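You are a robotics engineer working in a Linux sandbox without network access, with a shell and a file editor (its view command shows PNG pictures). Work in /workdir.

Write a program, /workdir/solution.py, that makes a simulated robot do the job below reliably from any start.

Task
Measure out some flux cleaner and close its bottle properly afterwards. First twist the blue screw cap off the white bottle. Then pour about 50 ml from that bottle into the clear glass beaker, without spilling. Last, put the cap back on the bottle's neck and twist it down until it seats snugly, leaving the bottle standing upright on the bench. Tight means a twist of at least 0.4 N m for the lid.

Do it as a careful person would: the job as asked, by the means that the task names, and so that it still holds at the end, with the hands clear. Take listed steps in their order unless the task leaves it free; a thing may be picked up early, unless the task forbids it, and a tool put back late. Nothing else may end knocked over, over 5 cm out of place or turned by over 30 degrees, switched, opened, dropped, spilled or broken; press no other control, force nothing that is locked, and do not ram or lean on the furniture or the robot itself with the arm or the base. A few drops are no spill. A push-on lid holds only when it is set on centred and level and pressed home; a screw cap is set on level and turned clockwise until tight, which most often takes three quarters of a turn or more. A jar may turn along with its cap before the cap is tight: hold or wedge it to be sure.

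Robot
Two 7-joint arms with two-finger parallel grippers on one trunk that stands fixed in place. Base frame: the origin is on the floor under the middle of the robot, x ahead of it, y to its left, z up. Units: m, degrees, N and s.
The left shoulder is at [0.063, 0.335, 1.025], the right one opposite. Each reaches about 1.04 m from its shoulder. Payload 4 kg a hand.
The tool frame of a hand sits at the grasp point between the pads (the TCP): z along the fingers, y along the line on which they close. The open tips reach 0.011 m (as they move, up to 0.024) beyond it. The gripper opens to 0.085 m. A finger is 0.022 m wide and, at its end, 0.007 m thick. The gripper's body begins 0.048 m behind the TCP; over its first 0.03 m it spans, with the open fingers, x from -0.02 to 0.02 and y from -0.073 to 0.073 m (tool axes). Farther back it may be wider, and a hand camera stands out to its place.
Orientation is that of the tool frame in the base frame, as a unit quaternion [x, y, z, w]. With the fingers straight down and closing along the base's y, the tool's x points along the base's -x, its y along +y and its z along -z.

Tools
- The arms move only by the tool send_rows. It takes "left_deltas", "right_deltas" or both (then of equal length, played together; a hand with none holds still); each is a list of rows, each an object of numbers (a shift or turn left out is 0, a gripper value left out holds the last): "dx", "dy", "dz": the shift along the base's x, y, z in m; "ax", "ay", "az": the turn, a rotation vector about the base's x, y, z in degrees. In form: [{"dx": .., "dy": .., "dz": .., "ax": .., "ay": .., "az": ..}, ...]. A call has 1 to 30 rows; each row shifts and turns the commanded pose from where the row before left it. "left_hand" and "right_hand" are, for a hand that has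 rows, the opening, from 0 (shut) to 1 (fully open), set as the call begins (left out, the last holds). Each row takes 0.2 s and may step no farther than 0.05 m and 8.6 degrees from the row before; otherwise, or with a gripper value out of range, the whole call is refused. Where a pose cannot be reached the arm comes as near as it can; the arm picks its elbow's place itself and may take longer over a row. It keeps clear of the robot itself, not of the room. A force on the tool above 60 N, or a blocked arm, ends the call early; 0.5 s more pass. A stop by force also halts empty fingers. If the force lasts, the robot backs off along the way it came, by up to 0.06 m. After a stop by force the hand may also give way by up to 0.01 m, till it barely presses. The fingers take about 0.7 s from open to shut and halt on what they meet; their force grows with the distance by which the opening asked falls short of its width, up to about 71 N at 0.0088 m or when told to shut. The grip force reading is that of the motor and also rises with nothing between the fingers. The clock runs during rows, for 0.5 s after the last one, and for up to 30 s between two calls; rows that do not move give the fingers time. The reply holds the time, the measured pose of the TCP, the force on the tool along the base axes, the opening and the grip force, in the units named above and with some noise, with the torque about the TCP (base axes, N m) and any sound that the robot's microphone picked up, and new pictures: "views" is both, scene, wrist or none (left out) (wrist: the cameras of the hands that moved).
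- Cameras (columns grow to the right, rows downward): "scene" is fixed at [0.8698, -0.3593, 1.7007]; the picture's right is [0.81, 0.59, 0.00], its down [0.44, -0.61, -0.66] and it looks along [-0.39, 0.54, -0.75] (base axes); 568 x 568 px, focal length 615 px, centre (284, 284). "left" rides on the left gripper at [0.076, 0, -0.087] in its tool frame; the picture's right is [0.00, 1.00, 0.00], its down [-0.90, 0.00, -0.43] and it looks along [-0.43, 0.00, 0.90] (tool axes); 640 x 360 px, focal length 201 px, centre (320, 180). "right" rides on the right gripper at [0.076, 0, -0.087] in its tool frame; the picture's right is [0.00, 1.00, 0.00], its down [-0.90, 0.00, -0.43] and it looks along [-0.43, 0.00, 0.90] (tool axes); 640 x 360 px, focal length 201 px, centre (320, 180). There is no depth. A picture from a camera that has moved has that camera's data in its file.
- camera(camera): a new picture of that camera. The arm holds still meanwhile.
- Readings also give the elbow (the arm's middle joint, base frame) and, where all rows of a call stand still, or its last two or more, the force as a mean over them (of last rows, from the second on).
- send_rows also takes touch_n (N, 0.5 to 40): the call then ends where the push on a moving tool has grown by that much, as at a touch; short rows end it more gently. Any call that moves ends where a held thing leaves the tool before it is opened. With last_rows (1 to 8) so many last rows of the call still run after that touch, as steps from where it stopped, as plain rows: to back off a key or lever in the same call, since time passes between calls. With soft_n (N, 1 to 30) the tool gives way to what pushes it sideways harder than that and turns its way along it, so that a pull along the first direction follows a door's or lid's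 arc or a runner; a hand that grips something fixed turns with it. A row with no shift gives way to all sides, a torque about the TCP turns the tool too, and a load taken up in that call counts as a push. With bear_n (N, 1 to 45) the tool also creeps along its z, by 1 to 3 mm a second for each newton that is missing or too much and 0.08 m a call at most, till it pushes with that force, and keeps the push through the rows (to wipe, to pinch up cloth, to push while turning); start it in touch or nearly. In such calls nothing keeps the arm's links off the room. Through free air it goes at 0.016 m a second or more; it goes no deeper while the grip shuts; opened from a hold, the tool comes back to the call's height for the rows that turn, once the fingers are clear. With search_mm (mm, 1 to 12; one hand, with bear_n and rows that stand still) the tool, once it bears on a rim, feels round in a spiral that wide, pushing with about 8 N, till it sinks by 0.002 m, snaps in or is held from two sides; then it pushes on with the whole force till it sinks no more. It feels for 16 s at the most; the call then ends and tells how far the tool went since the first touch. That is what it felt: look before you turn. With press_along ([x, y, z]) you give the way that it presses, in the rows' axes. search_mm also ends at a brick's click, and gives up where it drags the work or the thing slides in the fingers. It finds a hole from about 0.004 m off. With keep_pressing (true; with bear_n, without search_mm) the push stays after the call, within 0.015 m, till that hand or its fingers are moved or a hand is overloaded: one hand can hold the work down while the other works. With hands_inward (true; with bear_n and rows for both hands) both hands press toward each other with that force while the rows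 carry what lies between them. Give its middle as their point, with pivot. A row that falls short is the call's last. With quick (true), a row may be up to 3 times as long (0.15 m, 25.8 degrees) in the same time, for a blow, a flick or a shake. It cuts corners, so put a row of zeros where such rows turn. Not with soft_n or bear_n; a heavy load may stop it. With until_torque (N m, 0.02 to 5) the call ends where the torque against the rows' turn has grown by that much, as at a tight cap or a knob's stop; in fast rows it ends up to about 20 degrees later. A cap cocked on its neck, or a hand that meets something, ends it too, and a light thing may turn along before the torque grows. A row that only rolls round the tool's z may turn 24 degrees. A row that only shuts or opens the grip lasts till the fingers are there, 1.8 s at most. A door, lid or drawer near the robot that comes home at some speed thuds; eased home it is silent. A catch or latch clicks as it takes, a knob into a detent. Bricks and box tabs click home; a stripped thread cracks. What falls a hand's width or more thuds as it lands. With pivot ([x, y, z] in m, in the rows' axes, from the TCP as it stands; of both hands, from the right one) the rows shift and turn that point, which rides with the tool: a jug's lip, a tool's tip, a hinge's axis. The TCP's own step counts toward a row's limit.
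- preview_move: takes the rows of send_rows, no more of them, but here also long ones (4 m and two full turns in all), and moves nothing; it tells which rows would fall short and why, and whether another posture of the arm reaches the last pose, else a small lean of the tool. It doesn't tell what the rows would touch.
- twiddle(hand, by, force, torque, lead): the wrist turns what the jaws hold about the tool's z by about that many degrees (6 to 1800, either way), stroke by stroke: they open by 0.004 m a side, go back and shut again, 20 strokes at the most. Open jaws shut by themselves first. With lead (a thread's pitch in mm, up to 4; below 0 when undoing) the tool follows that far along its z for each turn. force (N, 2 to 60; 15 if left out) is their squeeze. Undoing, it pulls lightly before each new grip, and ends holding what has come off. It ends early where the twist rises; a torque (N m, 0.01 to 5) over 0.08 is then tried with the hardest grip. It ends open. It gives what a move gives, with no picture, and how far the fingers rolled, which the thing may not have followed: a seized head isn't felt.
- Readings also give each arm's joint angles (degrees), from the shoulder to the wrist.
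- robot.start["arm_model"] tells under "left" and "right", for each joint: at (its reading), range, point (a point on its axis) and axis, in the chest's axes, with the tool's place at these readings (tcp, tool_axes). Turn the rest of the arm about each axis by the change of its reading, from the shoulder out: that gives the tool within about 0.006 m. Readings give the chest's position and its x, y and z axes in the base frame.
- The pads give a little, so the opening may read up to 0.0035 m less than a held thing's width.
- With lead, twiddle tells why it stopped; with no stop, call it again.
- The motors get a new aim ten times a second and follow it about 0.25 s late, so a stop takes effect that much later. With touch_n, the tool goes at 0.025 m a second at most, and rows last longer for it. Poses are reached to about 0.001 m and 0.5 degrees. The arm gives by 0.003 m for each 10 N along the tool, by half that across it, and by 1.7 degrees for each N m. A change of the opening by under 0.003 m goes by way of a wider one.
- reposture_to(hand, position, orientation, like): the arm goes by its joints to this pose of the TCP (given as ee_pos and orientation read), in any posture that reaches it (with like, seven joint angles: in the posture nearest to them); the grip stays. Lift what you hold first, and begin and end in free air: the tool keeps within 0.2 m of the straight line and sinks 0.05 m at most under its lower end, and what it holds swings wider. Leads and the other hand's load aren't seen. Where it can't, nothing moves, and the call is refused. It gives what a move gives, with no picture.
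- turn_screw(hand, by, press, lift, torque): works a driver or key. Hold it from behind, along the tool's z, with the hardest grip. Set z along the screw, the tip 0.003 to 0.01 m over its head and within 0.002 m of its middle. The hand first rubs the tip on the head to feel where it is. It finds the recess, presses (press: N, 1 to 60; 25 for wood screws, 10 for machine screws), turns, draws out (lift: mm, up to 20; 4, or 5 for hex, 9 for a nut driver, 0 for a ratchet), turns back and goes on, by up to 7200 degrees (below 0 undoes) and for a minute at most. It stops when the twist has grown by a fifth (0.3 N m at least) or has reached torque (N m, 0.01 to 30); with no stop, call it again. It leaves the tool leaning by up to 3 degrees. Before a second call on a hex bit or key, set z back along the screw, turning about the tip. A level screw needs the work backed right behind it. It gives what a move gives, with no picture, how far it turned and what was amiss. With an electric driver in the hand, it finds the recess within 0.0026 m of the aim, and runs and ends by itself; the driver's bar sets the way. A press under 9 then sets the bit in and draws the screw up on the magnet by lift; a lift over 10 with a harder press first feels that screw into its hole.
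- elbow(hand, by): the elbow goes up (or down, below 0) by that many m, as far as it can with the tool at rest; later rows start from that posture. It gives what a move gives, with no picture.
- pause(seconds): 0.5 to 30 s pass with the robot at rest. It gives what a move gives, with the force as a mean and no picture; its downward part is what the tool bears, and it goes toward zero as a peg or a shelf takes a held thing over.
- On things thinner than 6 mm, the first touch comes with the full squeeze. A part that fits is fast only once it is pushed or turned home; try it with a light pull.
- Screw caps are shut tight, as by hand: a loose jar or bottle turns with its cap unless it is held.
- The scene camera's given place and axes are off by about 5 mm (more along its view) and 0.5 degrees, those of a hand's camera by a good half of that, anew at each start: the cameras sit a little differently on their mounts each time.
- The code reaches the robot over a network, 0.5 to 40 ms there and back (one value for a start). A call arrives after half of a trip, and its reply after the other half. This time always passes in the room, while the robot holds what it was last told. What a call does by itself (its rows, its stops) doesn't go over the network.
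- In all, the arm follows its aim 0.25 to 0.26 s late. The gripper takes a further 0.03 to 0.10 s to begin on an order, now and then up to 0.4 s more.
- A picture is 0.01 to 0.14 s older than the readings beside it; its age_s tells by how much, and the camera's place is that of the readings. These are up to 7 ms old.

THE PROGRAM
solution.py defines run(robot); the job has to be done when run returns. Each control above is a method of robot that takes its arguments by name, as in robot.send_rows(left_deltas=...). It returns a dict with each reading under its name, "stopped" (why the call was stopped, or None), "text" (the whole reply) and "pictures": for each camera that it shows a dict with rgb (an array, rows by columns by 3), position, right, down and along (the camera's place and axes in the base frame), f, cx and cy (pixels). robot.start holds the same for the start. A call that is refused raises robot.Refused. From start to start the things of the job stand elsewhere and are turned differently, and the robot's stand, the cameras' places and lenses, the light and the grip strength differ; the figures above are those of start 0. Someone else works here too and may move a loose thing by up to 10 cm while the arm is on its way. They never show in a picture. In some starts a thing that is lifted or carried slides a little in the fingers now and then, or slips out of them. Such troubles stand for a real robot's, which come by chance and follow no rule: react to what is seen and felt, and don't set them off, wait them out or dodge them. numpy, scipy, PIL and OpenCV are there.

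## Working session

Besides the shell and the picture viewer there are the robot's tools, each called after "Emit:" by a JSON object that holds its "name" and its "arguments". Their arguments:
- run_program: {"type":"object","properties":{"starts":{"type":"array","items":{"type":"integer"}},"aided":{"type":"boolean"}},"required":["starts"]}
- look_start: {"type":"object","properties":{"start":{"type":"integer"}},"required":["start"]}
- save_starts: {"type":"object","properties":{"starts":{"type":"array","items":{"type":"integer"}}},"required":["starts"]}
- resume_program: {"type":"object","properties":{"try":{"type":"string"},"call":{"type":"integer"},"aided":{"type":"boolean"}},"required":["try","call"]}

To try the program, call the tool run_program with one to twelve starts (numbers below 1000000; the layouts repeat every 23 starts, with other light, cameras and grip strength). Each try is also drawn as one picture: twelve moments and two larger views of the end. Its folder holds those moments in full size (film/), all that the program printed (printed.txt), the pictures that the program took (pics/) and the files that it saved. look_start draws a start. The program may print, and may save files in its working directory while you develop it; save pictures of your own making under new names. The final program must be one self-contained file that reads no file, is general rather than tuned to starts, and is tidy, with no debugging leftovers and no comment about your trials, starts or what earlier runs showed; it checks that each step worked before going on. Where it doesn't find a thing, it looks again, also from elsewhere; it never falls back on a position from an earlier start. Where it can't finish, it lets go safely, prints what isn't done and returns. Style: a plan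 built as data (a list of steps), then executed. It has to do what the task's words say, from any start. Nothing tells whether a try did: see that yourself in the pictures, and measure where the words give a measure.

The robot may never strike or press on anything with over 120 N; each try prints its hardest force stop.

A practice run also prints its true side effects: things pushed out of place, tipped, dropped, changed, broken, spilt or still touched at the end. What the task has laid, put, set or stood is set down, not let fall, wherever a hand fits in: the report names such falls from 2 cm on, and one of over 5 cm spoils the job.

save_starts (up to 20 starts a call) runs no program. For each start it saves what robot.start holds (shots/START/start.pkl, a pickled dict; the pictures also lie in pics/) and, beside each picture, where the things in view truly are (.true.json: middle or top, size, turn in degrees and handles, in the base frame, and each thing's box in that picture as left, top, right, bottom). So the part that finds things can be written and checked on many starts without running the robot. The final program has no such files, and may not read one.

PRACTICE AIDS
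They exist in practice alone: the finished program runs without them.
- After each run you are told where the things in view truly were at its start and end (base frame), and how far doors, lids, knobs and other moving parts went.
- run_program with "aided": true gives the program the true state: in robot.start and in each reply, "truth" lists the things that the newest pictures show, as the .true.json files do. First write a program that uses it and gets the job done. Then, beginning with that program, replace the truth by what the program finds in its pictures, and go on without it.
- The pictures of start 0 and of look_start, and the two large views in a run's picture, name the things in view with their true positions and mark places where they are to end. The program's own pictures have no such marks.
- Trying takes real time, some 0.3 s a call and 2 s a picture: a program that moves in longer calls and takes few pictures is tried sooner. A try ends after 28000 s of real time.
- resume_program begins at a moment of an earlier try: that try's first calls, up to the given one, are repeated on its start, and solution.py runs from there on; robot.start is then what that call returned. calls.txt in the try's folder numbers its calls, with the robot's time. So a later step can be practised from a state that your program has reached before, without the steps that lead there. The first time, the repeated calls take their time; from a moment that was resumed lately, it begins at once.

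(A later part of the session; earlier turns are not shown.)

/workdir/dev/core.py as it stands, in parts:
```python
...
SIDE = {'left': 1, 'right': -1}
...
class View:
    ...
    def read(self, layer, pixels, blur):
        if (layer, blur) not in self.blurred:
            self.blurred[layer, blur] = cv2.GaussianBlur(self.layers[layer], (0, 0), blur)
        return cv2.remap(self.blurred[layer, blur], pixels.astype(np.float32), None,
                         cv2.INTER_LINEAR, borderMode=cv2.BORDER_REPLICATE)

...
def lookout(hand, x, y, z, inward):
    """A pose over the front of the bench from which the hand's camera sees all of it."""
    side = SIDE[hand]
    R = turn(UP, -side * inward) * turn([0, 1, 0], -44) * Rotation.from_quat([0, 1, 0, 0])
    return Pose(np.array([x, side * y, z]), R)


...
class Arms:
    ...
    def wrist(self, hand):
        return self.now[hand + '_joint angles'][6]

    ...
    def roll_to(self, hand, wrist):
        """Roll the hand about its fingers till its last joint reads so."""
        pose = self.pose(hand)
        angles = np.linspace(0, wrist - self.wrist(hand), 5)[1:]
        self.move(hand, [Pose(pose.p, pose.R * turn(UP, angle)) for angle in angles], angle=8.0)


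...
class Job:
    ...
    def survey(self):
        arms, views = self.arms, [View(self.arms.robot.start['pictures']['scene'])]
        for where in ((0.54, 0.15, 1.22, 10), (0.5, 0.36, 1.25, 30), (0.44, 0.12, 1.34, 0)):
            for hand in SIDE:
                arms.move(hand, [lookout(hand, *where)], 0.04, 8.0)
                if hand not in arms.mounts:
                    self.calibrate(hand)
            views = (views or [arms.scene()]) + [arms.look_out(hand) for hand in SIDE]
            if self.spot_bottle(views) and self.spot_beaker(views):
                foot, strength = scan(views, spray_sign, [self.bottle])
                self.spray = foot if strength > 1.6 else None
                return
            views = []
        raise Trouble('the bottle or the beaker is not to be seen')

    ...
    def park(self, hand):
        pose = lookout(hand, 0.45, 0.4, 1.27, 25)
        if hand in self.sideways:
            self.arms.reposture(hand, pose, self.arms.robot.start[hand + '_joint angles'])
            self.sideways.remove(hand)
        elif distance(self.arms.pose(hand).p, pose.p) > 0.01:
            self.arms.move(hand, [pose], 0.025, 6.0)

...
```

```bash
cd /workdir && ls runs/008_start6 | head -40; sed -n '/^def run/,$p' runs/008_start6/solution.py | cut -c1-220; cat runs/008_start6/printed.txt | cut -c1-200 | head -40;  cat runs/008_start2/printed.txt | cut -c1-200 | head -40
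```

```text
calls.txt
film
film.png
p001_.pkl
p004_survey.pkl
p005_survey.pkl
p008_stand.pkl
p010_pre.pkl
p012_at.pkl
p014_gripped.pkl
p020_work.pkl
p022_hover.pkl
p023_hover.pkl
p025_oncap.pkl
p026_oncap.pkl
p028_off.pkl
p029_off.pkl
p031_lifted.pkl
p032_lifted.pkl
p034_away.pkl
p035_away.pkl
p038_near.pkl
p040_view0.pkl
p044_pour0.pkl
p046_view1.pkl
p050_pour1.pkl
p052_view2.pkl
p056_pour2.pkl
p058_view3.pkl
p064_above.pkl
p065_above.pkl
p067_seton.pkl
p068_seton.pkl
p071_shut.pkl
p078_end.pkl
pics
printed.txt
solution.py
def run(robot):
    b=Dev(robot); b.log('start', robot.start)
    for h in SHOULDER:
        b.follow(h,[(np.array([0.44,0.2*SIDE[h],1.22]), turn([0,1,0],-22)*Rot.from_quat([0,1,0,0]))],0.04,8)
    b.snap('survey','left','right')
    hold=Hold(); opts=[]
    for h in SHOULDER:
        g=plan_grasp(h,b.where('flux cleaner bottle'),b.things()); p=plan_pour(h,hold,b.where('lab beaker'),b.things(False)); w=plan_work(h,hold,b.things())
        print(h,g,p,w); opts.append((g[0]+p[0]+w[0],h))
    H=b.H=min(opts)[1]; C=OTHER[H]
    park=(np.array([0.38,-0.33*SIDE[H],1.25]), turn(UP,-30*SIDE[H])*Rot.from_quat([0,1,0,0]))
    b.follow(C,[park],0.04,8)
    first=True
    for attempt in range(4):
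        B=b.where('flux cleaner bottle'); yaw=plan_grasp(H,B,b.things())[1]; R=side_grip(yaw); G=np.r_[B[:2],BENCH+GRIP_H]
        stand=(G-0.11*flat(yaw)+0.11*UP,R)
        if first: b.reposture(H,stand,[-SIDE[H]*yaw-15,30,-20,115,0,-40,15]); first=False; print(b.now[H+'_joint angles'])
        else: b.follow(H,[stand])
        b.snap('stand',H)
        if np.linalg.norm(b.where('flux cleaner bottle')-B)>0.004: continue
        b.follow(H,[(G-0.08*flat(yaw)+0.017*UP,R)]); b.snap('pre',H)
        if np.linalg.norm(b.where('flux cleaner bottle')-B)>0.004: b.follow(H,[stand]); continue
        b.follow(H,[(G,R)],0.012); b.snap('at',H)
        if np.linalg.norm(b.where('flux cleaner bottle')-B)>0.004: b.follow(H,[(G-0.08*flat(yaw)+0.017*UP,R),stand]); continue
        b.grip(H,0.0); b.snap('gripped',H)
        if b.follow(H,[(G+0.05*UP,R)],0.008) or b.now[H+'_finger_gap']<0.06:
            b.snap('lost',H,'scene'); b.grip(H,1.0); b.follow(H,[stand]); continue
        break
    print('weight', b.call('pause',seconds=8)[H+'_mean force'])
    HI=BENCH+BEAKER_H+0.02+MOUTH_H
    mouth,wy,wt=plan_work(H,hold,b.things())[1]; work=hold.pose(mouth,wy,wt)
    over=np.r_[mouth[:2],HI]
    b.tag='carry'
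    b.follow(H,[hold.pose(np.r_[B[:2],HI],yaw)],0.015); b.follow(H,[hold.pose(over,wy)],0.02,4); b.follow(H,[work],0.012,3)
    b.snap('work',H)
    lid=b.where('lid'); hover=hold.capper(work,0.07); on=hold.capper(work,0.010)
    print('lid-mouth',work[1].inv().apply(lid-mouth))
    mid=(hover[0]*0.7+park[0]*0.3+0.02*UP,hover[1])
    b.follow(C,[mid,hover],0.03,6,**{C+'_hand':0.62}); print(b.now[C+'_joint angles']); b.snap('hover',H,C)
    b.follow(C,[on],0.01); b.snap('oncap',H,C)
    o=b.call('twiddle',hand=C,by=-900,force=60,lead=-3); b.aim[C]=b.pose(C); print(b.now[C+'_joint angles']); b.snap('off',H,C)
    off=b.pose(C); a=-off[1].apply(UP)
    b.follow(C,[(off[0]+0.03*a,off[1])],0.006); b.snap('lifted',H,C)
    away=(hover[0]-np.array([0.06,0.13*SIDE[H],0]),hover[1])
    b.follow(C,[away],0.02,8); b.snap('away',H,C)
    b.follow(H,[hold.pose(over,wy)],0.012,3)
    for attempt in range(3):
        K=b.where('lab beaker'); py,ps=plan_pour(H,hold,K,b.things(False))[1]
        b.tag='topour'
        q=hold.pour(K,py,ps,0,0.08); b.follow(H,[(np.r_[q[0][:2],b.aim[H][0][2]],q[1])],0.02,4); b.snap('near',H)
        if np.linalg.norm(b.where('lab beaker')-K)<0.004: break
    b.follow(H,[hold.pour(K,py,ps,t,0.08) for t in (15,30,45,60)],0.012,3); b.snap('view0',H); print(b.now[H+'_joint angles'])
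    for i,th in enumerate((81.5,83.5,85)):
        b.follow(H,[hold.pour(K,py,ps,60),hold.pour(K,py,ps,70),hold.pour(K,py,ps,76)],0.012,2.5); b.follow(H,[hold.pour(K,py,ps,th)],0.005,0.8)
        o=b.call('pause',seconds=8); print('tilt',np.degrees(np.arccos(b.pose(H)[1].apply(hold.axis)[2])).round(2),o[H+'_mean force']); b.snap(f'pour{i}',H)
        b.follow(H,[hold.pour(K,py,ps,70),hold.pour(K,py,ps,60),hold.pour(K,py,ps,60,0.08)],0.012,2.5); b.snap(f'view{i+1}',H)
    b.follow(H,[hold.pour(K,py,ps,t,0.08) for t in (45,30,15)]+[(np.r_[q[0][:2],hold.pose(over,wy)[0][2]],q[1])],0.012,3)
    b.follow(H,[hold.pose(over,wy)],0.02,4); b.follow(H,[work],0.012,3)
    b.follow(C,[(off[0]+0.04*a,off[1])],0.02,8); b.follow(C,[(off[0]+0.012*a,off[1])],0.006); b.snap('above',H,C)
    b.follow(C,[(off[0]-0.02*a,off[1])],0.002,touch_n=4); b.snap('seton',H,C)
    o=b.call('twiddle',hand=C,by=900,force=30,lead=3,torque=0.7); b.aim[C]=b.pose(C)
    p,R=b.pose(C); b.follow(C,[(p+0.06*a,R),(away[0],R)]); b.snap('shut',H)
    print('lid-bottle', work[1].inv().apply(b.where('lid')-b.where('flux cleaner bottle'))@hold.axis)
    b.follow(H,[hold.pose(over,wy)],0.012,3); b.follow(H,[hold.pose(np.r_[B[:2],HI],yaw)],0.02,4)
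    b.follow(H,[(G+0.02*UP,R:=side_grip(yaw))],0.012); b.follow(H,[(G-0.015*UP,R)],0.002,touch_n=4)
    b.grip(H,1.0); b.follow(H,[(G-0.08*flat(yaw)+0.017*UP,R),stand],0.015); b.snap('end',H)
1 0.0  start   
2 1.1  send_rows   
3 2.2  send_rows   
left (0.0, np.float64(-17.794287894345835)) (0.0, (np.float64(-26.654158071821076), 1)) (np.float64(0.6875462769048054), (array([ 0.72      , -0.3       ,  1.11850351]), np.float64(-58.89404124771148)
right (np.float64(0.7375433935097839), np.float64(-0.41905467776610905)) (0.0, (np.float64(20.155952934607985), -1)) (np.float64(0.6875462769048054), (array([0.72      , 0.3       , 1.11850351]), np.f
6 4.3 survey send_rows   
7 12.1 survey reposture_to   
[3.3, 26.6, -18.4, 115.1, -5.9, -39.0, 12.4]
9 13.4 stand send_rows   
11 15.3 pre send_rows   
13 17.1 at send_rows  flux in hand [-4.9 -0.1  1.9] tilt 0 gap 0.0671;  
15 19.0 gripped send_rows  flux in hand [-5.2 -0.3  1.2] tilt 0 gap 0.0671;  
16 27.5 gripped pause  flux in hand [-5.4  0.5  1.9] tilt 0 gap 0.0671;  
weight [-0.02, -0.01, -2.56]
17 29.1 carry send_rows  flux in hand [-4.4  0.1  2. ] tilt 0 gap 0.0671;  
18 33.8 carry send_rows  flux in hand [-5.   0.5  1.9] tilt 0 gap 0.0671;  
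19 35.9 carry send_rows  flux in hand [-4.7  0.4  1.8] tilt 22 gap 0.0671;  
lid-mouth [-4.49698152e-03  9.93107846e-05  2.01219099e-03]
21 38.8 work send_rows  flux in hand [-4.4  0.4  1.9] tilt 22 gap 0.0671;  
[1.9, 35.8, 20.0, 35.6, -26.5, 93.1, 128.6]
24 40.8 hover send_rows  flux in hand [-5.   0.9  2.1] tilt 22 gap 0.0671;  
27 87.4 oncap twiddle  flux in hand [-5.3 -0.1  2.5] tilt 22 gap 0.0671; lid in hand [ 0.4  0.  16.7] tilt 22 gap 0.0335; it has come off its thread and is still held ['fingers rolled: -391.0', 'strok
[-5.0, 36.4, -4.4, 42.3, -8.7, 83.1, 153.3]
30 88.9 off send_rows  flux in hand [-5.2 -0.1  2.4] tilt 22 gap 0.0671; lid in hand [ 0.2  0.3 17. ] tilt 22 gap 0.0335;  
33 91.0 lifted send_rows  flux in hand [-5.1  0.   2.4] tilt 22 gap 0.0671; lid in hand [-0.2  0.6 16.3] tilt 22 gap 0.0335;  
36 93.2 away send_rows  flux in hand [-4.8  0.7  2.2] tilt 0 gap 0.0671; lid in hand [-0.1 -0.  16.7] tilt 22 gap 0.0335;  
37 97.0 topour send_rows  flux in hand [-5.3  0.4  2.2] tilt 0 gap 0.0671; lid in hand [-0.   0.2 16.8] tilt 22 gap 0.0335;  
39 102.1 near send_rows  flux in hand [-5.5  0.2  1.8] tilt 60 gap 0.0671; lid in hand [-0.   0.1 16.6] tilt 22 gap 0.0335;  
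[30.5, 46.1, 11.7, 100.8, -6.4, -49.7, 55.3]
41 105.4 view0 send_rows  flux in hand [-4.6  0.1  2.4] tilt 76 gap 0.0671; lid in hand [-0.   0.1 16.6] tilt 22 gap 0.0335;  
42 107.3 view0 send_rows  flux in hand [-5.3 -0.1  2.1] tilt 81 gap 0.0671; lid in hand [-0.1 -0.  16.7] tilt 22 gap 0.0335;  
43 115.8 view0 pause  flux in hand [-5.1  0.1  2.2] tilt 81 gap 0.0671; lid in hand [-0.   0.  16.7] tilt 22 gap 0.0335;  
tilt 81.04 [-0.02, 0.13, -2.44]
45 119.5 pour0 send_rows  flux in hand [-5.  -0.4  1.5] tilt 60 gap 0.0671; lid in hand [-0.   0.1 16.6] tilt 22 gap 0.0335;  
47 123.0 view1 send_rows  flux in hand [-4.5 -0.1  2.5] tilt 76 gap 0.0671; lid in hand [-0.   0.  16.7] tilt 22 gap 0.0335;  
48 125.5 view1 send_rows  flux in hand [-5.3 -0.5  2.2] tilt 83 gap 0.0671; lid in hand [-0.   0.  16.7] tilt 22 gap 0.0335;  
49 134.0 view1 pause  flux in hand [-5.2 -0.3  2.1] tilt 83 gap 0.0671; lid in hand [-0.   0.  16.7] tilt 22 gap 0.0335;  
tilt 83.04 [-0.01, -0.06, -2.22]
51 137.9 pour1 send_rows  flux in hand [-4.7  0.3  2.4] tilt 60 gap 0.0671; lid in hand [-0.1  0.2 16.7] tilt 22 gap 0.0335;  
53 141.4 view2 send_rows  flux in hand [-5.1  0.2  2.1] tilt 76 gap 0.0671; lid in hand [-0.   0.  16.7] tilt 22 gap 0.0335;  
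1 0.0  start   
2 1.5  send_rows   
3 2.8  send_rows   
left (0.0, np.float64(-16.181931834173003)) (0.0, (np.float64(-29.391792882348312), 1)) (np.float64(0.6875462769048054), (array([ 0.72      , -0.3       ,  1.11850351]), np.float64(-58.89404124771148)
right (0.0, np.float64(33.539339088389845)) (0.0, (np.float64(20.232244811317056), -1)) (np.float64(0.6875462769048054), (array([0.72      , 0.3       , 1.11850351]), np.float64(58.89404124771148), -2
6 4.9 survey send_rows   
7 12.6 survey reposture_to   
[-5.3, 21.7, -25.8, 125.3, -6.6, -43.5, 13.3]
9 14.0 stand send_rows   
11 16.0 pre send_rows   
13 17.8 at send_rows  flux in hand [-4.3  0.1  0.8] tilt 0 gap 0.0667;  
15 19.8 gripped send_rows  flux in hand [-4.2  0.1  0.5] tilt 0 gap 0.0667;  
16 28.3 gripped pause  flux in hand [-4.6 -0.2  0.8] tilt 0 gap 0.0667;  
weight [-0.06, 0.03, -2.56]
17 29.9 carry send_rows  flux in hand [-4.1 -0.3  1.1] tilt 0 gap 0.0667;  
18 34.9 carry send_rows  flux in hand [-3.8  0.5  1. ] tilt 0 gap 0.0667;  
19 37.3 carry send_rows  flux in hand [-4.6 -0.1  0.9] tilt 22 gap 0.0667;  
lid-mouth [-0.00408434  0.00168705  0.00086815]
21 40.3 work send_rows  flux in hand [-4.3 -0.4  1.1] tilt 22 gap 0.0667;  
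[1.5, 35.4, 18.6, 35.7, -25.6, 93.0, 128.2]
24 42.4 hover send_rows  flux in hand [-4.3 -0.3  1. ] tilt 22 gap 0.0667;  
27 89.6 oncap twiddle  flux in hand [-3.7  0.2  1.2] tilt 22 gap 0.0667; lid in hand [-0.4 -0.6 15.2] tilt 22 gap 0.0329; it has come off its thread and is still held ['fingers rolled: -391.0', 'strok
[-6.2, 35.8, -6.8, 44.0, -7.4, 81.7, 152.7]
30 91.2 off send_rows  flux in hand [-3.7  0.1  1.1] tilt 22 gap 0.0667; lid in hand [ 0.1 -0.  14.6] tilt 22 gap 0.0329;  
33 93.4 lifted send_rows  flux in hand [-4.5  0.5  1.3] tilt 22 gap 0.0667; lid in hand [-0.4 -0.1 14.8] tilt 22 gap 0.0329;  
36 95.7 away send_rows  flux in hand [-4.8 -0.2  0.3] tilt 1 gap 0.0659; lid in hand [-0.9  0.3 14.8] tilt 22 gap 0.0329;  
37 99.3 topour send_rows  flux in hand [-4.6  0.4  0.3] tilt 1 gap 0.0659; lid in hand [-0.4 -0.4 14.4] tilt 22 gap 0.0329;  
39 104.3 near send_rows  flux in hand [-4.3  0.7  0.3] tilt 60 gap 0.0659; lid in hand [-0.8  0.4 14.7] tilt 22 gap 0.0329;  
[28.2, 43.2, 4.2, 108.1, -7.1, -55.1, 61.3]
41 107.9 view0 send_rows  flux in hand [-12.1  -0.2  -2. ] tilt 76 gap 0.065; lid in hand [-0.8  0.5 14.7] tilt 22 gap 0.0329;  
42 110.0 view0 send_rows  flux in hand [-12.2   0.4  -2.3] tilt 81 gap 0.065; lid in hand [-0.8  0.4 14.7] tilt 22 gap 0.0329;  
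43 118.5 view0 pause  flux in hand [-12.1  -0.1  -2.3] tilt 81 gap 0.065; lid in hand [-0.3 -0.3 14.4] tilt 22 gap 0.0329;  
tilt 81.36 [0.07, 0.05, -2.29]
45 122.5 pour0 send_rows  flux in hand [-11.5   0.   -2.1] tilt 60 gap 0.065; lid in hand [-0.8  0.4 14.7] tilt 22 gap 0.0329;  
47 126.2 view1 send_rows  flux in hand [-12.5   0.1  -2.4] tilt 76 gap 0.065; lid in hand [-0.9  0.4 14.7] tilt 22 gap 0.0329;  
48 128.8 view1 send_rows  flux in hand [-12.3   0.5  -2.8] tilt 84 gap 0.065; lid in hand [-0.3 -0.3 14.4] tilt 22 gap 0.0329;  
49 137.3 view1 pause  flux in hand [-12.3   0.4  -2.9] tilt 84 gap 0.065; lid in hand [-0.3 -0.3 14.4] tilt 22 gap 0.0329;  
tilt 83.69 [-0.06, 0.0, -2.22]
51 141.5 pour1 send_rows  flux in hand [-11.7  -0.4  -1.9] tilt 60 gap 0.065; lid in hand [-0.3 -0.3 14.4] tilt 22 gap 0.0329;  
53 145.1 view2 send_rows  flux in hand [-11.5   0.   -2.2] tilt 76 gap 0.065; lid in hand [-0.8  0.5 14.7] tilt 22 gap 0.0329;  
```

```bash
cd /workdir && python - <<'E'
s=open('dev/core.py').read()
s=s.replace("angles = np.linspace(0, wrist - self.wrist(hand), 5)[1:]","angles = np.linspace(0, SIDE[hand] * (wrist - self.wrist(hand)), 5)[1:]")
s=s.replace("((0.54, 0.15, 1.22, 10), (0.5, 0.36, 1.25, 30), (0.44, 0.12, 1.34, 0))","((0.54, 0.15, 1.22, 10), (0.56, 0.25, 1.26, 0), (0.46, 0.13, 1.34, 0))")
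s=s.replace("pose = lookout(hand, 0.45, 0.4, 1.27, 25)","pose = lookout(hand, 0.47, 0.38, 1.27, -20)")
open('dev/core.py','w').write(s)
E
cat > dev/mk.sh <<'E'
cd /workdir && cat dev/core.py dev/hook.py > solution.py && python -c "import solution" && rm -f log.txt
E
sh dev/mk.sh
```

```text
(no output)
```

Emit:
{"name": "run_program", "arguments": {"starts": [6,2,4], "aided": true}}

```text
start 6: the program ran to its end; ended at 321 s after 179 calls; force stops 0; side effects: none; picture: runs/010_start6/film.png
truly, at the start (base frame, m): flux cleaner bottle middle [0.814, 0.093, 0.984], turned -80.0 degrees; lab beaker middle [0.831, -0.052, 0.947], turned -133.0 degrees; steel parts dish middle [0.683, -0.17, 0.921], turned -90.0 degrees
truly, at the end (base frame, m): flux cleaner bottle middle [0.816, 0.093, 0.984], turned -81.0 degrees; lab beaker middle [0.831, -0.052, 0.947], turned -133.0 degrees; lid middle [0.816, 0.093, 1.063], turned 10.0 degrees; flux cleaner spray bottle trigger middle [0.983, 0.241, 1.08], turned to -0.0 degrees (shut 0.0, open 20.0); flux cleaner spray bottle middle [0.983, 0.21, 1.012], turned -90.0 degrees; steel parts dish middle [0.683, -0.17, 0.921], turned -90.0 degrees; ink pad middle [0.94, 0.4, 0.908], turned -90.0 degrees; marker pen middle [0.72, -0.4, 0.909], turned -70.0 degrees
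truly, parts that move: flux cleaner spray bottle trigger turns from 0 (shut) to 20 (open) degrees: -0 at the start, -0 to -0 on the way, -0 at the end; left side bench drawer slides from 0 (shut) to 415 (open) mm: 0 at the start, 0 to 0 on the way, 0 at the end
Done: about 50 ml poured, cap tight, bottle standing.

start 2: the program ran to its end; ended at 304 s after 192 calls; force stops 0; side effects: none; picture: runs/010_start2/film.png
truly, at the start (base frame, m): flux cleaner bottle middle [0.763, 0.131, 0.984], turned -114.0 degrees; lab beaker middle [0.779, -0.07, 0.947], turned -132.0 degrees
truly, at the end (base frame, m): flux cleaner bottle middle [0.671, 0.295, 0.984], turned -93.0 degrees; lab beaker middle [0.779, -0.07, 0.947], turned -132.0 degrees; lid middle [0.725, 0.33, 0.908], turned -155.0 degrees; lot card middle [0.71, 0.27, 0.9], turned -93.0 degrees; lot card middle [0.71, 0.43, 0.9], turned -88.0 degrees; ink pad middle [0.94, 0.3, 0.908], turned -90.0 degrees; rubber stamp middle [0.91, 0.43, 0.939], turned -90.0 degrees; parts scale tare button middle [0.674, 0.615, 0.919], slid to -0.0 (shut 0.0, open 0.002); parts scale middle [0.76, 0.67, 0.909], turned -90.0 degrees; flux cleaner spray bottle trigger middle [1.031, 0.141, 1.08], turned to -0.0 degrees (shut 0.0, open 20.0); flux cleaner spray bottle middle [1.031, 0.11, 1.012], turned -90.0 degrees; sponge middle [1.1, 0.45, 0.916]
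truly, parts that move: flux cleaner spray bottle trigger turns from 0 (shut) to 20 (open) degrees: -0 at the start, -0 to -0 on the way, -0 at the end; parts scale tare button slides from 0 (shut) to 2 (open) mm: -0 at the start, -0 to -0 on the way, -0 at the end
Not done: screw the cap back on (the cap did not go onto the neck).
Not done: stand the bottle on the bench (the right hand fell short of its pose).

start 4: the program ran to its end; ended at 283 s after 186 calls; force stops 1, the hardest at 69 N; side effects: wash/cap is still touched; picture: runs/010_start4/film.png
truly, at the start (base frame, m): flux cleaner bottle middle [0.632, 0.268, 0.984], turned -3.0 degrees; lab beaker middle [0.646, 0.058, 0.947], turned -52.0 degrees; lid middle [0.632, 0.268, 1.063], turned -3.0 degrees; steel parts dish middle [0.696, -0.22, 0.921], turned -90.0 degrees
truly, at the end (base frame, m): flux cleaner bottle middle [0.706, 0.319, 0.987], turned 12.0 degrees; lab beaker middle [0.646, 0.058, 0.947], turned -52.0 degrees; lid middle [0.717, 0.325, 1.068], turned -43.0 degrees; lot card middle [0.71, 0.32, 0.9], turned -93.0 degrees; lot card middle [0.71, 0.48, 0.9], turned -88.0 degrees; ink pad middle [0.94, 0.35, 0.908], turned -90.0 degrees; rubber stamp middle [0.91, 0.48, 0.939], turned -90.0 degrees; flux cleaner spray bottle trigger middle [0.996, 0.191, 1.08], turned to -0.0 degrees (shut 0.0, open 20.0); flux cleaner spray bottle middle [0.996, 0.16, 1.012], turned -90.0 degrees; parts scale middle [0.76, 0.72, 0.909], turned -90.0 degrees
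truly, parts that move: flux cleaner spray bottle trigger turns from 0 (shut) to 20 (open) degrees: -0 at the start, -0 to -0 on the way, -0 at the end; left side bench drawer slides from 0 (shut) to 415 (open) mm: 0 at the start, 0 to 0 on the way, 0 at the end; parts scale tare button slides from 0 (shut) to 2 (open) mm: -0 at the start, -0 to -0 on the way, -0 at the end
Not done: screw the cap back on (the cap did not go onto the neck).
Not done: stand the bottle on the bench (the right hand fell short of its pose).
Not done: clear the hands (stopped in row 17 (left hand): the force on the tool passed its limit at 69 N (the readings are from after the stop); the commanded pose is now the measured one).
```

```bash
cd /workdir && sed -n '14,$p' runs/010_start6/log.txt | cut -c1-230; echo; cat runs/010_start2/log.txt | cut -c1-230
```

```text
    32 bring_capper [4.7, 28.9, 20.5, 45.9, -23.6, 89.6, 127.8]
    34 fit_held mouth [ 77.55  -0.31 -18.34] lean -11.8 roll -0.3 lift 0.1 q 0.48 err [ 0.29  0.46 -0.6 ] gap 0.0671 truelift 0.7
37 102.6 uncap/twist twiddle  lid IN HAND [ 0.4 -0.5 15.6] tilt 22; it has come off its thread and is still held ['fingers rolled: -391.0', 'strokes: 4']
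    42 fit_held mouth [ 77.56  -0.21 -18.02] lean -11.4 roll -0.2 lift 0.0 q 0.61 err [ 0.33 -0.16 -0.65] gap 0.0671
    44 fit_cap 1 [ 0.67 -0.1  14.45 -1.39] q 0.38 err [ 0.13  0.15 -1.36] tilt 21.6 vs 22
    50 fit_held mouth [ 77.62  -0.24 -18.19] lean -11.4 roll -0.4 lift 0.0 q 0.46 err [-0.1  -0.28 -1.09] gap 0.0671
    50 see_beaker True err [-0.82 -0.14] z 0.0 q 0.62
    53 fit_held mouth [ 77.62  -0.21 -18.22] lean -11.5 roll -0.3 lift 0.0 q 0.46 err [-0.17  0.19 -1.66] gap 0.0671
    53 see_beaker True err [-1.23  0.07] z 0.2 q 0.57
    53 go_to_beaker (np.float64(-6.712340774253121), 1) [58.6, 51.7, 33.6, 96.0, -53.8, -41.0, 71.2]
54 147.5 pour pause  force [0.01, -0.02, -2.49]  
    57 fit_held mouth [ 77.66  -0.22 -18.36] lean -11.7 roll -0.4 lift 0.0 q 0.44 err [-0.13  0.59 -1.16] gap 0.0671
60 162.3 pour/dose pause  force [0.02, -0.02, -2.25]  
    65 fit_held mouth [ 77.63  -0.2  -18.26] lean -11.5 roll -0.4 lift 0.0 q 0.46 err [-0.59  0.47 -1.  ] gap 0.0671
    65 millilitres 21.409132636308698 tilt 82.64 rim 0.57/0.58 peak 0.52
    68 fit_held mouth [ 77.65  -0.2  -18.33] lean -11.6 roll -0.3 lift 0.0 q 0.44 err [-0.23 -0.09 -0.82] gap 0.0671
71 184.4 pour/dose pause  force [-0.01, 0.14, -1.96]  
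    76 fit_held mouth [ 77.62  -0.23 -18.25] lean -11.5 roll -0.4 lift 0.0 q 0.46 err [-0.25  0.72 -0.86] gap 0.0671
    76 millilitres 50.3042223740456 tilt 84.48 rim 0.57/0.58 peak 0.45
    81 fit_held mouth [ 77.51  -0.14 -17.96] lean -11.4 roll -0.2 lift 0.0 q 0.61 err [ 0.34 -0.32 -0.46] gap 0.0671
    81 present [ 0.68 -0.3   1.14]
    82 bring_capper [-4.3, 28.6, -0.7, 45.9, -11.1, 87.2, 122.0]
    84 fit_cap 1 [ 0.83 -0.12 14.27 -1.44] q 0.39 err [ 0.88 -0.11 -1.86] tilt 21.5 vs 22
    87 fit_held mouth [ 77.54  -0.13 -17.98] lean -11.4 roll -0.2 lift 0.0 q 0.60 err [ 0.2  -0.23 -0.46] gap 0.0671
    89 fit_cap 1 [ 0.95 -0.11 14.13 -1.84] q 0.39 err [ 0.76 -0.15 -2.48] tilt 21.8 vs 22
    92 fit_cap 1 [ 0.39 -0.14 14.73 -1.09] q 0.38 err [-0.36 -0.16 -1.61] tilt 21.6 vs 22
    94 fit_cap 2 [-1.1   0.21 16.82 -0.48] q 0.62 err [-1.84  0.15  0.57] tilt 21.7 vs 22
    97 fit_cap 1 [ 0.24 -0.14 14.96 -0.83] q 0.38 err [-0.64  0.11 -1.51] tilt 21.7 vs 22
    99 fit_cap 2 [-1.18  0.05 16.85 -0.04] q 0.64 err [-2.01  0.22  0.34] tilt 21.7 vs 22
101 220.6 recap/set_cap_on send_rows  stopped in row 6 (right hand): the force on the tool changed by as much as was asked; the commanded pose now lies on the row's line, as far along as the tool got 
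    101 set_cap_on False sunk 0.6 true lid-bottle [11.77  0.83 -6.41]
    105 fit_cap 1 [ 0.88 -0.15 14.22 -1.62] q 0.39 err [ 0.31 -0.57 -1.89] tilt 21.9 vs 22
    108 fit_held mouth [ 77.53  -0.16 -17.94] lean -11.4 roll -0.2 lift 0.0 q 0.60 err [ 0.58  0.41 -0.83] gap 0.0671
    110 fit_cap 1 [ 0.88 -0.16 14.3  -1.72] q 0.39 err [ 0.44 -0.5  -2.31] tilt 21.8 vs 22
    113 fit_cap 1 [ 0.68 -0.19 14.45 -1.49] q 0.38 err [ 0.21  0.49 -1.41] tilt 21.5 vs 22
    115 fit_cap 2 [-0.98  0.16 16.65 -0.63] q 0.63 err [-1.44  0.84  0.8 ] tilt 21.6 vs 22
    118 fit_cap 1 [ 0.52 -0.13 14.57 -1.14] q 0.38 err [-0.44 -0.05 -1.62] tilt 21.5 vs 22
    120 fit_cap 2 [-0.86  0.14 16.67  0.2 ] q 0.64 err [-1.82  0.22  0.48] tilt 21.5 vs 22
    123 fit_cap 1 [ 0.09 -0.15 15.11 -0.74] q 0.38 err [-1.15  0.09 -1.25] tilt 21.5 vs 22
    125 fit_cap 2 [-0.96 -0.06 16.77 -0.7 ] q 0.64 err [-2.2   0.21  0.31] tilt 21.5 vs 22
    128 fit_cap 1 [ 0.13 -0.11 15.13 -0.59] q 0.38 err [-0.13 -0.38 -1.12] tilt 21.7 vs 22
    130 fit_cap 2 [-0.93  0.17 16.58  0.12] q 0.64 err [-1.19 -0.14  0.42] tilt 21.7 vs 22
132 243.8 recap/set_cap_on send_rows  stopped in row 6 (right hand): the force on the tool changed by as much as was asked; the commanded pose now lies on the row's line, as far along as the tool got 
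    132 set_cap_on False sunk 0.8 true lid-bottle [11.86 -1.79 -5.73]
    136 fit_cap 1 [ 0.89 -0.09 14.24 -1.75] q 0.39 err [ 0.59 -0.35 -1.9 ] tilt 21.8 vs 22
    139 fit_held mouth [ 77.53  -0.1  -17.89] lean -11.3 roll -0.1 lift 0.0 q 0.59 err [-0.45  0.27 -0.33] gap 0.0671
    141 fit_cap 1 [ 0.81 -0.15 14.37 -1.69] q 0.39 err [ 0.19 -0.13 -2.08] tilt 21.7 vs 22
    144 fit_cap 1 [ 0.39 -0.11 14.75 -1.07] q 0.38 err [-0.39  0.03 -0.89] tilt 21.6 vs 22
    146 fit_cap 2 [-1.25 -0.19 17.04 -0.52] q 0.63 err [-2.03 -0.01  1.31] tilt 21.6 vs 22
    149 fit_cap 1 [ 0.47 -0.18 14.65 -1.22] q 0.38 err [-0.08 -0.3  -0.89] tilt 21.7 vs 22
    151 fit_cap 2 [-1.02 -0.14 16.57 -0.38] q 0.64 err [-1.58 -0.29  1.11] tilt 21.7 vs 22
    153 set_cap_on True sunk 10.1 true lid-bottle [ 3.23 -0.65 -2.97]
    156 fit_held mouth [ 77.41  -0.19 -18.57] lean -12.0 roll -0.2 lift 3.1 q 0.46 err [ 0.02  0.33 -0.24] gap 0.0671 truelift 3.6
159 284.2 recap/twist twiddle  the twist at the wrist rose to the torque asked for ['fingers rolled: 252.0', 'strokes: 3']
    164 fit_held mouth [ 77.34  -0.14 -19.02] lean -12.1 roll -0.2 lift 0.0 q 0.49 err [-0.04  0.5  -0.49] gap 0.0671 truelift 0.7
    169 fit_held mouth [ 77.33  -0.15 -18.89] lean -12.1 roll -0.2 lift 0.0 q 0.48 err [ 0.42 -0.13 -1.27] gap 0.0671
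    172 fit_held mouth [ 77.35  -0.1  -18.97] lean -12.1 roll -0.2 lift 0.0 q 0.47 err [ 0.01 -0.08 -0.94] gap 0.0671
174 312.8 put_bottle_down/let_bottle_go pause  force [0.05, -0.14, -2.06]  
175 314.7 put_bottle_down/let_bottle_go send_rows  stopped in row 7 (left hand): the force on the tool changed by as much as was asked; the commanded pose now lies on the row's line, as far along as the tool got 
    179 fit_standing err [-0.5   0.81] q 0.36
END 320.7

    3 fit_mount [ 0.41 -0.16 -5.78] q 0.64
    6 fit_mount [ 1.59 -0.15 -2.79] q 0.62
    10 scan bottle_sign [768. 136.] err [5. 5.] strength 2.33
    10 scan beaker_sign [774. -74.] err [-5. -4.] strength 1.42
    10 scan spray_sign [984.  91.] err [nan nan] strength 2.53
    10 choose_hands right
    14 fit_standing err [0.46 1.21] q 0.29
    17 fit_standing err [1.49 2.04] q 0.35
    20 fit_standing err [-0.14  0.18] q 0.33
22 34.6 take_bottle send_rows  flux IN HAND [-4.7  0.2 -1. ] tilt 0;  
    25 fit_held mouth [ 77.45   0.15 -18.47] lean -11.6 roll 0.2 lift 0.0 q 0.37 err [-0.12 -0.64 -0.6 ] gap 0.0672
    30 fit_held mouth [ 77.41   0.06 -18.47] lean -11.8 roll 0.1 lift 0.0 q 0.38 err [-0.22 -0.53 -0.33] gap 0.0672
    30 present [0.68 0.3  1.14]
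    32 bring_capper [9.8, 28.8, 30.9, 47.5, -29.2, 89.9, 130.7]
    34 fit_held mouth [ 77.35   0.04 -18.38] lean -11.7 roll 0.0 lift 0.1 q 0.35 err [-0.3  -0.22 -0.4 ] gap 0.0672 truelift 0.9
37 76.9 uncap/twist twiddle  lid IN HAND [-0.4 -0.4 15.4] tilt 22; it has come off its thread and is still held ['fingers rolled: -301.0', 'strokes: 3']
    43 fit_held mouth [ 77.35   0.14 -18.26] lean -11.3 roll 0.1 lift 0.0 q 0.45 err [-0.44 -0.29 -0.94] gap 0.0672
    45 fit_cap 1 [-2.93 -0.05 18.32 -0.74] q 0.33 err [-2.48  0.29  2.2 ] tilt 22.5 vs 22
    51 fit_held mouth [ 75.83   0.24 -22.7 ] lean -13.0 roll 0.4 lift 0.0 q 0.44 err [-0.5  -0.13 -0.79] gap 0.0658
    51 see_beaker True err [-1.23 -1.62] z -1.0 q 0.63
    54 fit_held mouth [ 75.83   0.22 -22.7 ] lean -13.0 roll 0.4 lift 0.0 q 0.45 err [ 0.18 -0.56 -1.2 ] gap 0.0658
    54 see_beaker True err [-1.21 -1.55] z -0.6 q 0.58
    54 go_to_beaker (np.float64(20.079694056017107), -1) [19.4, 39.6, 4.4, 118.0, -7.9, -61.1, 60.9]
55 132.9 pour pause  force [-0.03, -0.03, -2.44]  
56 134.9 pour/dose send_rows  flux IN HAND [-5.8 -0.1 -3.2] tilt 72;  
    58 fit_held mouth [ 75.85   0.31 -22.67] lean -13.0 roll 0.5 lift 0.0 q 0.42 err [-0.34  0.14 -0.95] gap 0.0658
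61 148.1 pour/dose pause  force [0.01, 0.03, -2.24]  
    66 fit_held mouth [ 75.83   0.25 -22.6 ] lean -13.0 roll 0.4 lift 0.0 q 0.44 err [-0.12  0.09 -0.62] gap 0.0658
    66 millilitres 13.16530493726044 tilt 82.64 rim 0.57/0.57 peak 0.52
    69 fit_held mouth [ 75.85   0.28 -22.66] lean -13.0 roll 0.4 lift 0.0 q 0.41 err [ 0.47 -0.01 -0.88] gap 0.0658
72 170.5 pour/dose pause  force [0.0, -0.06, -2.0]  
    77 fit_held mouth [ 75.85   0.23 -22.6 ] lean -12.9 roll 0.4 lift 0.0 q 0.44 err [-0.01  0.06 -1.37] gap 0.0656
    77 millilitres 51.54389875044306 tilt 84.57 rim 0.57/0.57 peak 0.36
    82 fit_held mouth [ 75.73   0.2  -22.65] lean -13.0 roll 0.2 lift 0.0 q 0.49 err [-0.41  0.22 -1.04] gap 0.0652
    82 present [0.68 0.3  1.14]
    83 bring_capper [6.7, 28.9, 24.9, 46.4, -26.6, 89.9, 129.4]
    85 fit_cap 1 [-2.59 -0.1  17.85 -0.96] q 0.33 err [-2.16  0.45  2.55] tilt 21.9 vs 22
    88 fit_held mouth [ 75.73   0.18 -22.64] lean -13.1 roll 0.2 lift 0.0 q 0.45 err [-0.36  0.36 -0.93] gap 0.0652
    90 fit_cap 1 [-2.6  -0.07 17.87 -1.53] q 0.32 err [-2.18  0.43  2.53] tilt 22.3 vs 22
    93 fit_cap 1 [-3.19 -0.06 18.43 -0.66] q 0.32 err [-2.55  0.    3.29] tilt 22.1 vs 22
    95 fit_cap 2 [-2.16  0.31 16.68 -1.86] q 0.47 err [-1.54  0.07  0.79] tilt 22.1 vs 22
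    98 fit_cap 1 [-3.61 -0.17 18.92  0.33] q 0.32 err [-3.04 -0.19  3.87] tilt 22.4 vs 22
    100 fit_cap 2 [-2.91  0.41 17.36 -1.05] q 0.46 err [-2.34  0.39  2.32] tilt 22.3 vs 22
    103 fit_cap 1 [-3.76 -0.18 19.2   0.3 ] q 0.32 err [-3.65 -0.26  3.38] tilt 22.0 vs 22
    105 fit_cap 2 [-2.29  0.35 16.71 -0.54] q 0.47 err [-2.18  0.24  0.79] tilt 22.0 vs 22
    108 fit_cap 1 [-3.56 -0.17 18.84  0.21] q 0.32 err [-3.44  0.01  3.65] tilt 22.2 vs 22
    110 fit_cap 2 [-1.64  0.07 16.17 -0.27] q 0.45 err [-1.51  0.25  0.98] tilt 22.2 vs 22
112 216.3 recap/set_cap_on send_rows  stopped in row 6 (left hand): the force on the tool changed by as much as was asked; the commanded pose now lies on the row's line, as far along as the tool got 
    112 set_cap_on False sunk 0.4 true lid-bottle [11.72 -0.09 -5.56]
    116 fit_cap 1 [-2.56 -0.07 17.81 -1.37] q 0.33 err [-2.45  0.87  2.78] tilt 22.0 vs 22
    119 fit_held mouth [ 75.73   0.2  -22.65] lean -13.1 roll 0.2 lift 0.0 q 0.45 err [-0.48 -0.18 -1.14] gap 0.0652
    121 fit_cap 1 [-2.02  0.09 17.19 -1.9 ] q 0.32 err [-1.5  -0.74  1.43] tilt 22.1 vs 22
    124 fit_cap 1 [-3.33 -0.11 18.54  0.16] q 0.32 err [-2.82 -0.18  2.82] tilt 21.9 vs 22
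    126 fit_cap 2 [-2.32  0.04 16.92 -1.93] q 0.47 err [-1.81  0.01  1.3 ] tilt 21.9 vs 22
    129 fit_cap 1 [-3.4  -0.1  18.69  0.11] q 0.32 err [-3.72 -0.15  2.96] tilt 22.1 vs 22
    131 fit_cap 2 [-2.29  0.05 16.81 -0.38] q 0.47 err [-2.6  -0.    1.07] tilt 22.1 vs 22
133 234.4 recap/set_cap_on send_rows  stopped in row 7 (left hand): the force on the tool changed by as much as was asked; the commanded pose now lies on the row's line, as far along as the tool got 
    133 set_cap_on False sunk 1.1 true lid-bottle [11.94  1.35 -6.38]
    137 fit_cap 1 [-2.49 -0.13 17.78 -1.32] q 0.33 err [-2.06  0.03  1.97] tilt 22.0 vs 22
    140 fit_held mouth [ 75.73   0.19 -22.59] lean -13.1 roll 0.2 lift 0.0 q 0.45 err [-0.21  0.13 -0.02] gap 0.0652
    142 fit_cap 1 [-2.73 -0.13 18.11 -0.89] q 0.33 err [-2.78 -0.49  2.65] tilt 21.7 vs 22
    145 fit_cap 1 [-3.42 -0.17 18.85 -0.16] q 0.32 err [-2.9   0.18  3.54] tilt 21.7 vs 22
    147 fit_cap 2 [-2.22  0.21 16.64 -1.93] q 0.46 err [-1.7   0.55  1.33] tilt 21.7 vs 22
    150 fit_cap 1 [-3.39 -0.11 18.74 -0.1 ] q 0.32 err [-2.58  0.01  3.34] tilt 22.1 vs 22
    152 fit_cap 2 [-2.88  0.53 17.54 -1.55] q 0.45 err [-2.08  0.65  2.14] tilt 22.1 vs 22
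    155 fit_cap 1 [-3.62 -0.17 19.05 -0.49] q 0.32 err [-2.72  0.02  3.88] tilt 21.8 vs 22
    157 fit_cap 2 [-2.2   0.13 16.83 -0.58] q 0.47 err [-1.31  0.29  1.57] tilt 21.8 vs 22
159 255.3 recap/set_cap_on send_rows  stopped in row 6 (left hand): the force on the tool changed by as much as was asked; the commanded pose now lies on the row's line, as far along as the tool got 
    159 set_cap_on False sunk 1.4 true lid-bottle [11.25  0.16 -6.02]
    163 fit_cap 1 [-2.2  -0.06 17.04 -0.55] q 0.33 err [-2.56 -0.13  1.67] tilt 21.7 vs 22
    166 fit_held mouth [ 75.73   0.2  -22.64] lean -13.1 roll 0.3 lift 0.0 q 0.45 err [-0.53 -0.39 -0.43] gap 0.0652
    168 fit_cap 1 [-2.21 -0.08 17.05 -0.74] q 0.33 err [-2.12 -0.18  2.31] tilt 22.0 vs 22
    171 fit_cap 1 [-3.55 -0.1  18.51  1.01] q 0.33 err [-3.56  0.06  3.63] tilt 21.3 vs 21
    173 fit_cap 2 [-2.14  0.24 16.38 -1.34] q 0.49 err [-2.16  0.47  1.69] tilt 21.4 vs 21
    176 fit_cap 1 [-3.96 -0.22 19.02  0.68] q 0.32 err [-3.91 -0.38  3.81] tilt 21.7 vs 22
    178 fit_cap 2 [-2.09  0.1  16.44 -0.58] q 0.48 err [-2.05 -0.06  1.23] tilt 21.7 vs 22
180 272.7 recap/set_cap_on send_rows  stopped in row 6 (left hand): the force on the tool changed by as much as was asked; the commanded pose now lies on the row's line, as far along as the tool got 
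    180 set_cap_on False sunk 1.0 true lid-bottle [11.7  -0.17 -4.4 ]
!!! TROUBLE 182 Trouble ('the cap did not go onto the neck',) ['recap'] [5.4, 30.0, 21.8, 47.9, -25.6, 87.0, 129.2] [22.1, 57.7, -33.8, 65.7, 28.4, -11.2, 24.7]
!!! TROUBLE 183 Trouble ('the right hand fell short of its pose',) ['put_bottle_down', 'carry'] [5.3, 29.6, 21.8, 47.1, -25.5, 87.5, 129.4] [17.9, 59.0, -47.7, 63.0, 23.5, -2.4, 17.0]
184 280.9 clear_hands/let_bottle_go pause  force [1.05, -1.49, -11.27]  
186 290.0 clear_hands/let_bottle_go send_rows  stopped in row 10 (right hand): the force on the tool changed by as much as was asked; the commanded pose now lies on the row's line, as far along as the tool got 
188 295.9 let_bottle_go/back_away send_rows  flux MOVED [-9. -4.  0.];  
189 299.7 clear_hands send_rows  flux MOVED [-7. -1.  0.];  
190 301.3 clear_hands send_rows  flux MOVED [-3.  1.  0.]; stopped in row 5 (left hand): the force on the tool changed by as much as was asked; the commanded pose now lies on the row's line, as far along as the tool got 
END 303.6
```

```bash
cd /workdir && cat runs/010_start4/log.txt | cut -c1-200 | awk '!/fit_cap/ || NR<45' | head -75
```

```text
    3 fit_mount [ 0.78  1.98 -2.31] q 0.81
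    6 fit_mount [-3.33 -3.57  4.93] q 0.65
    10 scan bottle_sign [636. 265.] err [ 4. -3.] strength 2.26
    10 scan beaker_sign [648.  46.] err [  2. -12.] strength 2.03
    10 scan spray_sign [960. 142.] err [nan nan] strength 2.00
    10 choose_hands right
    14 fit_standing err [-0.04  0.67] q 0.32
    17 fit_standing err [3.21 2.35] q 0.33
    20 fit_standing err [ 0.09 -0.06] q 0.30
22 34.6 take_bottle send_rows  flux IN HAND [-3.7  0.2 -1.5] tilt 0;  
    25 fit_held mouth [ 78.59  -0.08 -18.89] lean -11.5 roll -0.3 lift 0.0 q 0.40 err [ 0.35  0.92 -1.24] gap 0.0651
27 41.2 present/carry send_rows  flux IN HAND [-10.3   0.3  -1.5] tilt 3;  
    30 fit_held mouth [ 71.6    0.1  -22.85] lean -13.7 roll -0.1 lift 0.0 q 0.35 err [-0.02  0.32 -0.8 ] gap 0.0651
    33 fit_held mouth [ 71.58   0.11 -22.79] lean -13.8 roll -0.1 lift 0.0 q 0.35 err [ 0.1   0.31 -1.74] gap 0.0651
    33 present [0.68 0.3  1.14]
    35 bring_capper [-28.4, 39.1, -68.5, 45.4, 34.8, 90.8, 101.6]
    37 fit_held mouth [ 71.59   0.11 -22.81] lean -13.7 roll -0.1 lift 0.0 q 0.34 err [ 0.08  0.36 -1.89] gap 0.0651 truelift 1.0
40 76.2 uncap/twist twiddle  lid IN HAND [ 0.5 -0.2 14.8] tilt 23; it has come off its thread and is still held ['fingers rolled: -281.0', 'strokes: 3']
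    46 fit_held mouth [ 71.53   0.23 -22.76] lean -13.7 roll -0.0 lift 0.0 q 0.44 err [-0.88 -0.01 -1.58] gap 0.0651
    48 fit_cap 1 [-0.84  0.15 15.74 -0.38] q 0.34 err [-1.45  0.59  0.51] tilt 22.0 vs 22
    54 fit_held mouth [ 71.49   0.25 -22.72] lean -13.8 roll -0.0 lift 0.0 q 0.38 err [-0.74 -0.09 -1.43] gap 0.0651
    54 see_beaker True err [ 0.22 -1.66] z 0.4 q 0.67
55 108.1 go_to_beaker/view_beaker send_rows  flux IN HAND [-14.2  -0.4  -4.2] tilt 60;  
    57 fit_held mouth [ 66.22   0.06 -28.68] lean -12.8 roll -0.9 lift 0.0 q 0.28 err [-1.27  1.86 -6.89] gap 0.0646
    57 see_beaker True err [-1.14 -2.12] z 1.4 q 0.56
    57 go_to_beaker (np.float64(32.94159042044638), -1) [31.6, 35.7, 0.2, 129.3, -11.3, -68.5, 63.7]
58 130.0 pour pause  force [0.01, -0.05, -2.44]  
    61 fit_held mouth [ 66.22   0.03 -28.7 ] lean -12.7 roll -1.0 lift 0.0 q 0.27 err [-1.51  0.98 -6.7 ] gap 0.0646
64 145.3 pour/dose pause  force [0.07, 0.02, -2.23]  
    69 fit_held mouth [ 66.34   0.2  -28.84] lean -12.7 roll -0.5 lift 0.0 q 0.27 err [-1.01  1.24 -7.05] gap 0.0646
    69 millilitres 20.5555382586185 tilt 82.64 rim 0.54/0.54 peak 0.49
    72 fit_held mouth [ 66.23   0.05 -28.68] lean -12.7 roll -0.8 lift 0.0 q 0.27 err [-1.85  1.96 -6.2 ] gap 0.0646
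75 167.6 pour/dose pause  force [-0.03, -0.05, -2.03]  
    80 fit_held mouth [ 65.63   0.43 -28.44] lean -18.2 roll 0.3 lift 0.0 q 0.33 err [-0.32 -0.32  1.6 ] gap 0.0646
    80 millilitres 54.47767970305366 tilt 84.54 rim 0.55/0.54 peak 0.41
    85 fit_held mouth [ 65.89   0.28 -28.95] lean -15.9 roll 0.2 lift 0.0 q 0.37 err [-0.51 -0.15 -2.08] gap 0.0646
    85 present [0.68 0.3  1.14]
    86 bring_capper [-20.3, 34.1, -38.9, 41.8, 11.5, 89.8, 111.7]
    88 fit_cap 1 [-0.21  0.31 14.65  0.17] q 0.35 err [-0.75  0.11 -0.49] tilt 21.9 vs 22
    91 fit_held mouth [ 66.74   0.26 -29.3 ] lean -12.1 roll 0.2 lift 0.0 q 0.28 err [-0.54 -0.11 -7.97] gap 0.0646
    93 fit_cap 1 [-0.1   0.27 14.52  0.09] q 0.35 err [-0.97  0.14 -0.86] tilt 21.6 vs 22
    96 fit_cap 1 [-0.    0.23 14.19  0.48] q 0.36 err [-1.39  0.04 -0.8 ] tilt 22.3 vs 22
    98 fit_cap 2 [-1.42 -0.13 16.38  0.92] q 0.51 err [-2.82 -0.28  1.49] tilt 22.2 vs 22
    101 fit_cap 1 [ 0.12  0.25 14.17  0.06] q 0.36 err [-1.01  0.06 -0.47] tilt 23.2 vs 23
115 211.7 recap/set_cap_on send_rows  stopped in row 6 (left hand): the force on the tool changed by as much as was asked; the commanded pose now lies on the row's line, as far along as the tool got 
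    115 set_cap_on False sunk 0.9 true lid-bottle [ 11.19  -0.47 -11.71]
    122 fit_held mouth [ 66.85   0.38 -29.34] lean -11.5 roll 0.4 lift 0.0 q 0.28 err [-1.04 -0.31 -9.41] gap 0.0646
136 229.2 recap/set_cap_on send_rows  stopped in row 6 (left hand): the force on the tool changed by as much as was asked; the commanded pose now lies on the row's line, as far along as the tool got 
    136 set_cap_on False sunk 2.1 true lid-bottle [ 10.73   1.2  -14.16]
    143 fit_held mouth [ 66.81   0.37 -29.36] lean -11.5 roll 0.4 lift 0.0 q 0.28 err [-0.42 -0.2  -9.05] gap 0.0646
157 246.7 recap/set_cap_on send_rows  stopped in row 6 (left hand): the force on the tool changed by as much as was asked; the commanded pose now lies on the row's line, as far along as the tool got 
    157 set_cap_on False sunk 1.4 true lid-bottle [ 10.93   0.48 -14.16]
    164 fit_held mouth [ 66.79   0.39 -29.31] lean -11.4 roll 0.4 lift 0.0 q 0.28 err [-0.58 -0.55 -8.94] gap 0.0646
168 257.0 set_cap_on/see_cap pause  lid IN HAND [ 0.7 -0.7 12.2] tilt 22;  
178 264.4 recap/set_cap_on send_rows  stopped in row 6 (left hand): the force on the tool changed by as much as was asked; the commanded pose now lies on the row's line, as far along as the tool got 
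    178 set_cap_on False sunk 1.5 true lid-bottle [ 11.14   0.35 -13.18]
!!! TROUBLE 180 Trouble ('the cap did not go onto the neck',) ['recap'] [-20.7, 37.3, -38.4, 39.8, 8.4, 91.1, 111.9] [25.9, 54.4, -28.5, 63.9, 27.7, -4.7, 19.6]
!!! TROUBLE 181 Trouble ('the right hand fell short of its pose',) ['put_bottle_down', 'carry'] [-20.9, 36.8, -38.6, 39.6, 8.2, 90.7, 112.0] [21.1, 57.1, -41.6, 63.5, 21.6, -6.8, 13.5]
182 273.0 clear_hands/let_bottle_go pause  force [-1.99, -0.54, -10.47]  
183 274.0 clear_hands/let_bottle_go send_rows  flux IN HAND [-18.6  -0.2  -3.9] tilt 5; stopped in row 2 (right hand): the force on the tool changed by as much as was asked; the commanded pose now lie
184 275.7 clear_hands/let_bottle_go send_rows  flux MOVED [  7.   8. -97.];  ['heard: thud']
186 283.0 clear_hands send_rows  flux MOVED [9. 8. 3.]; lid IN HAND [1.1 0.  9.7] tilt 8; stopped in row 17 (left hand): the force on the tool passed its limit at 69 N (the readings are from after the
!!! TROUBLE 186 Trouble ('stopped in row 17 (left hand): the force on the tool passed its limit at 69 N (the readings are from after the stop); the commanded pose is now the measured one',) ['clear_ha
END 283.0
```

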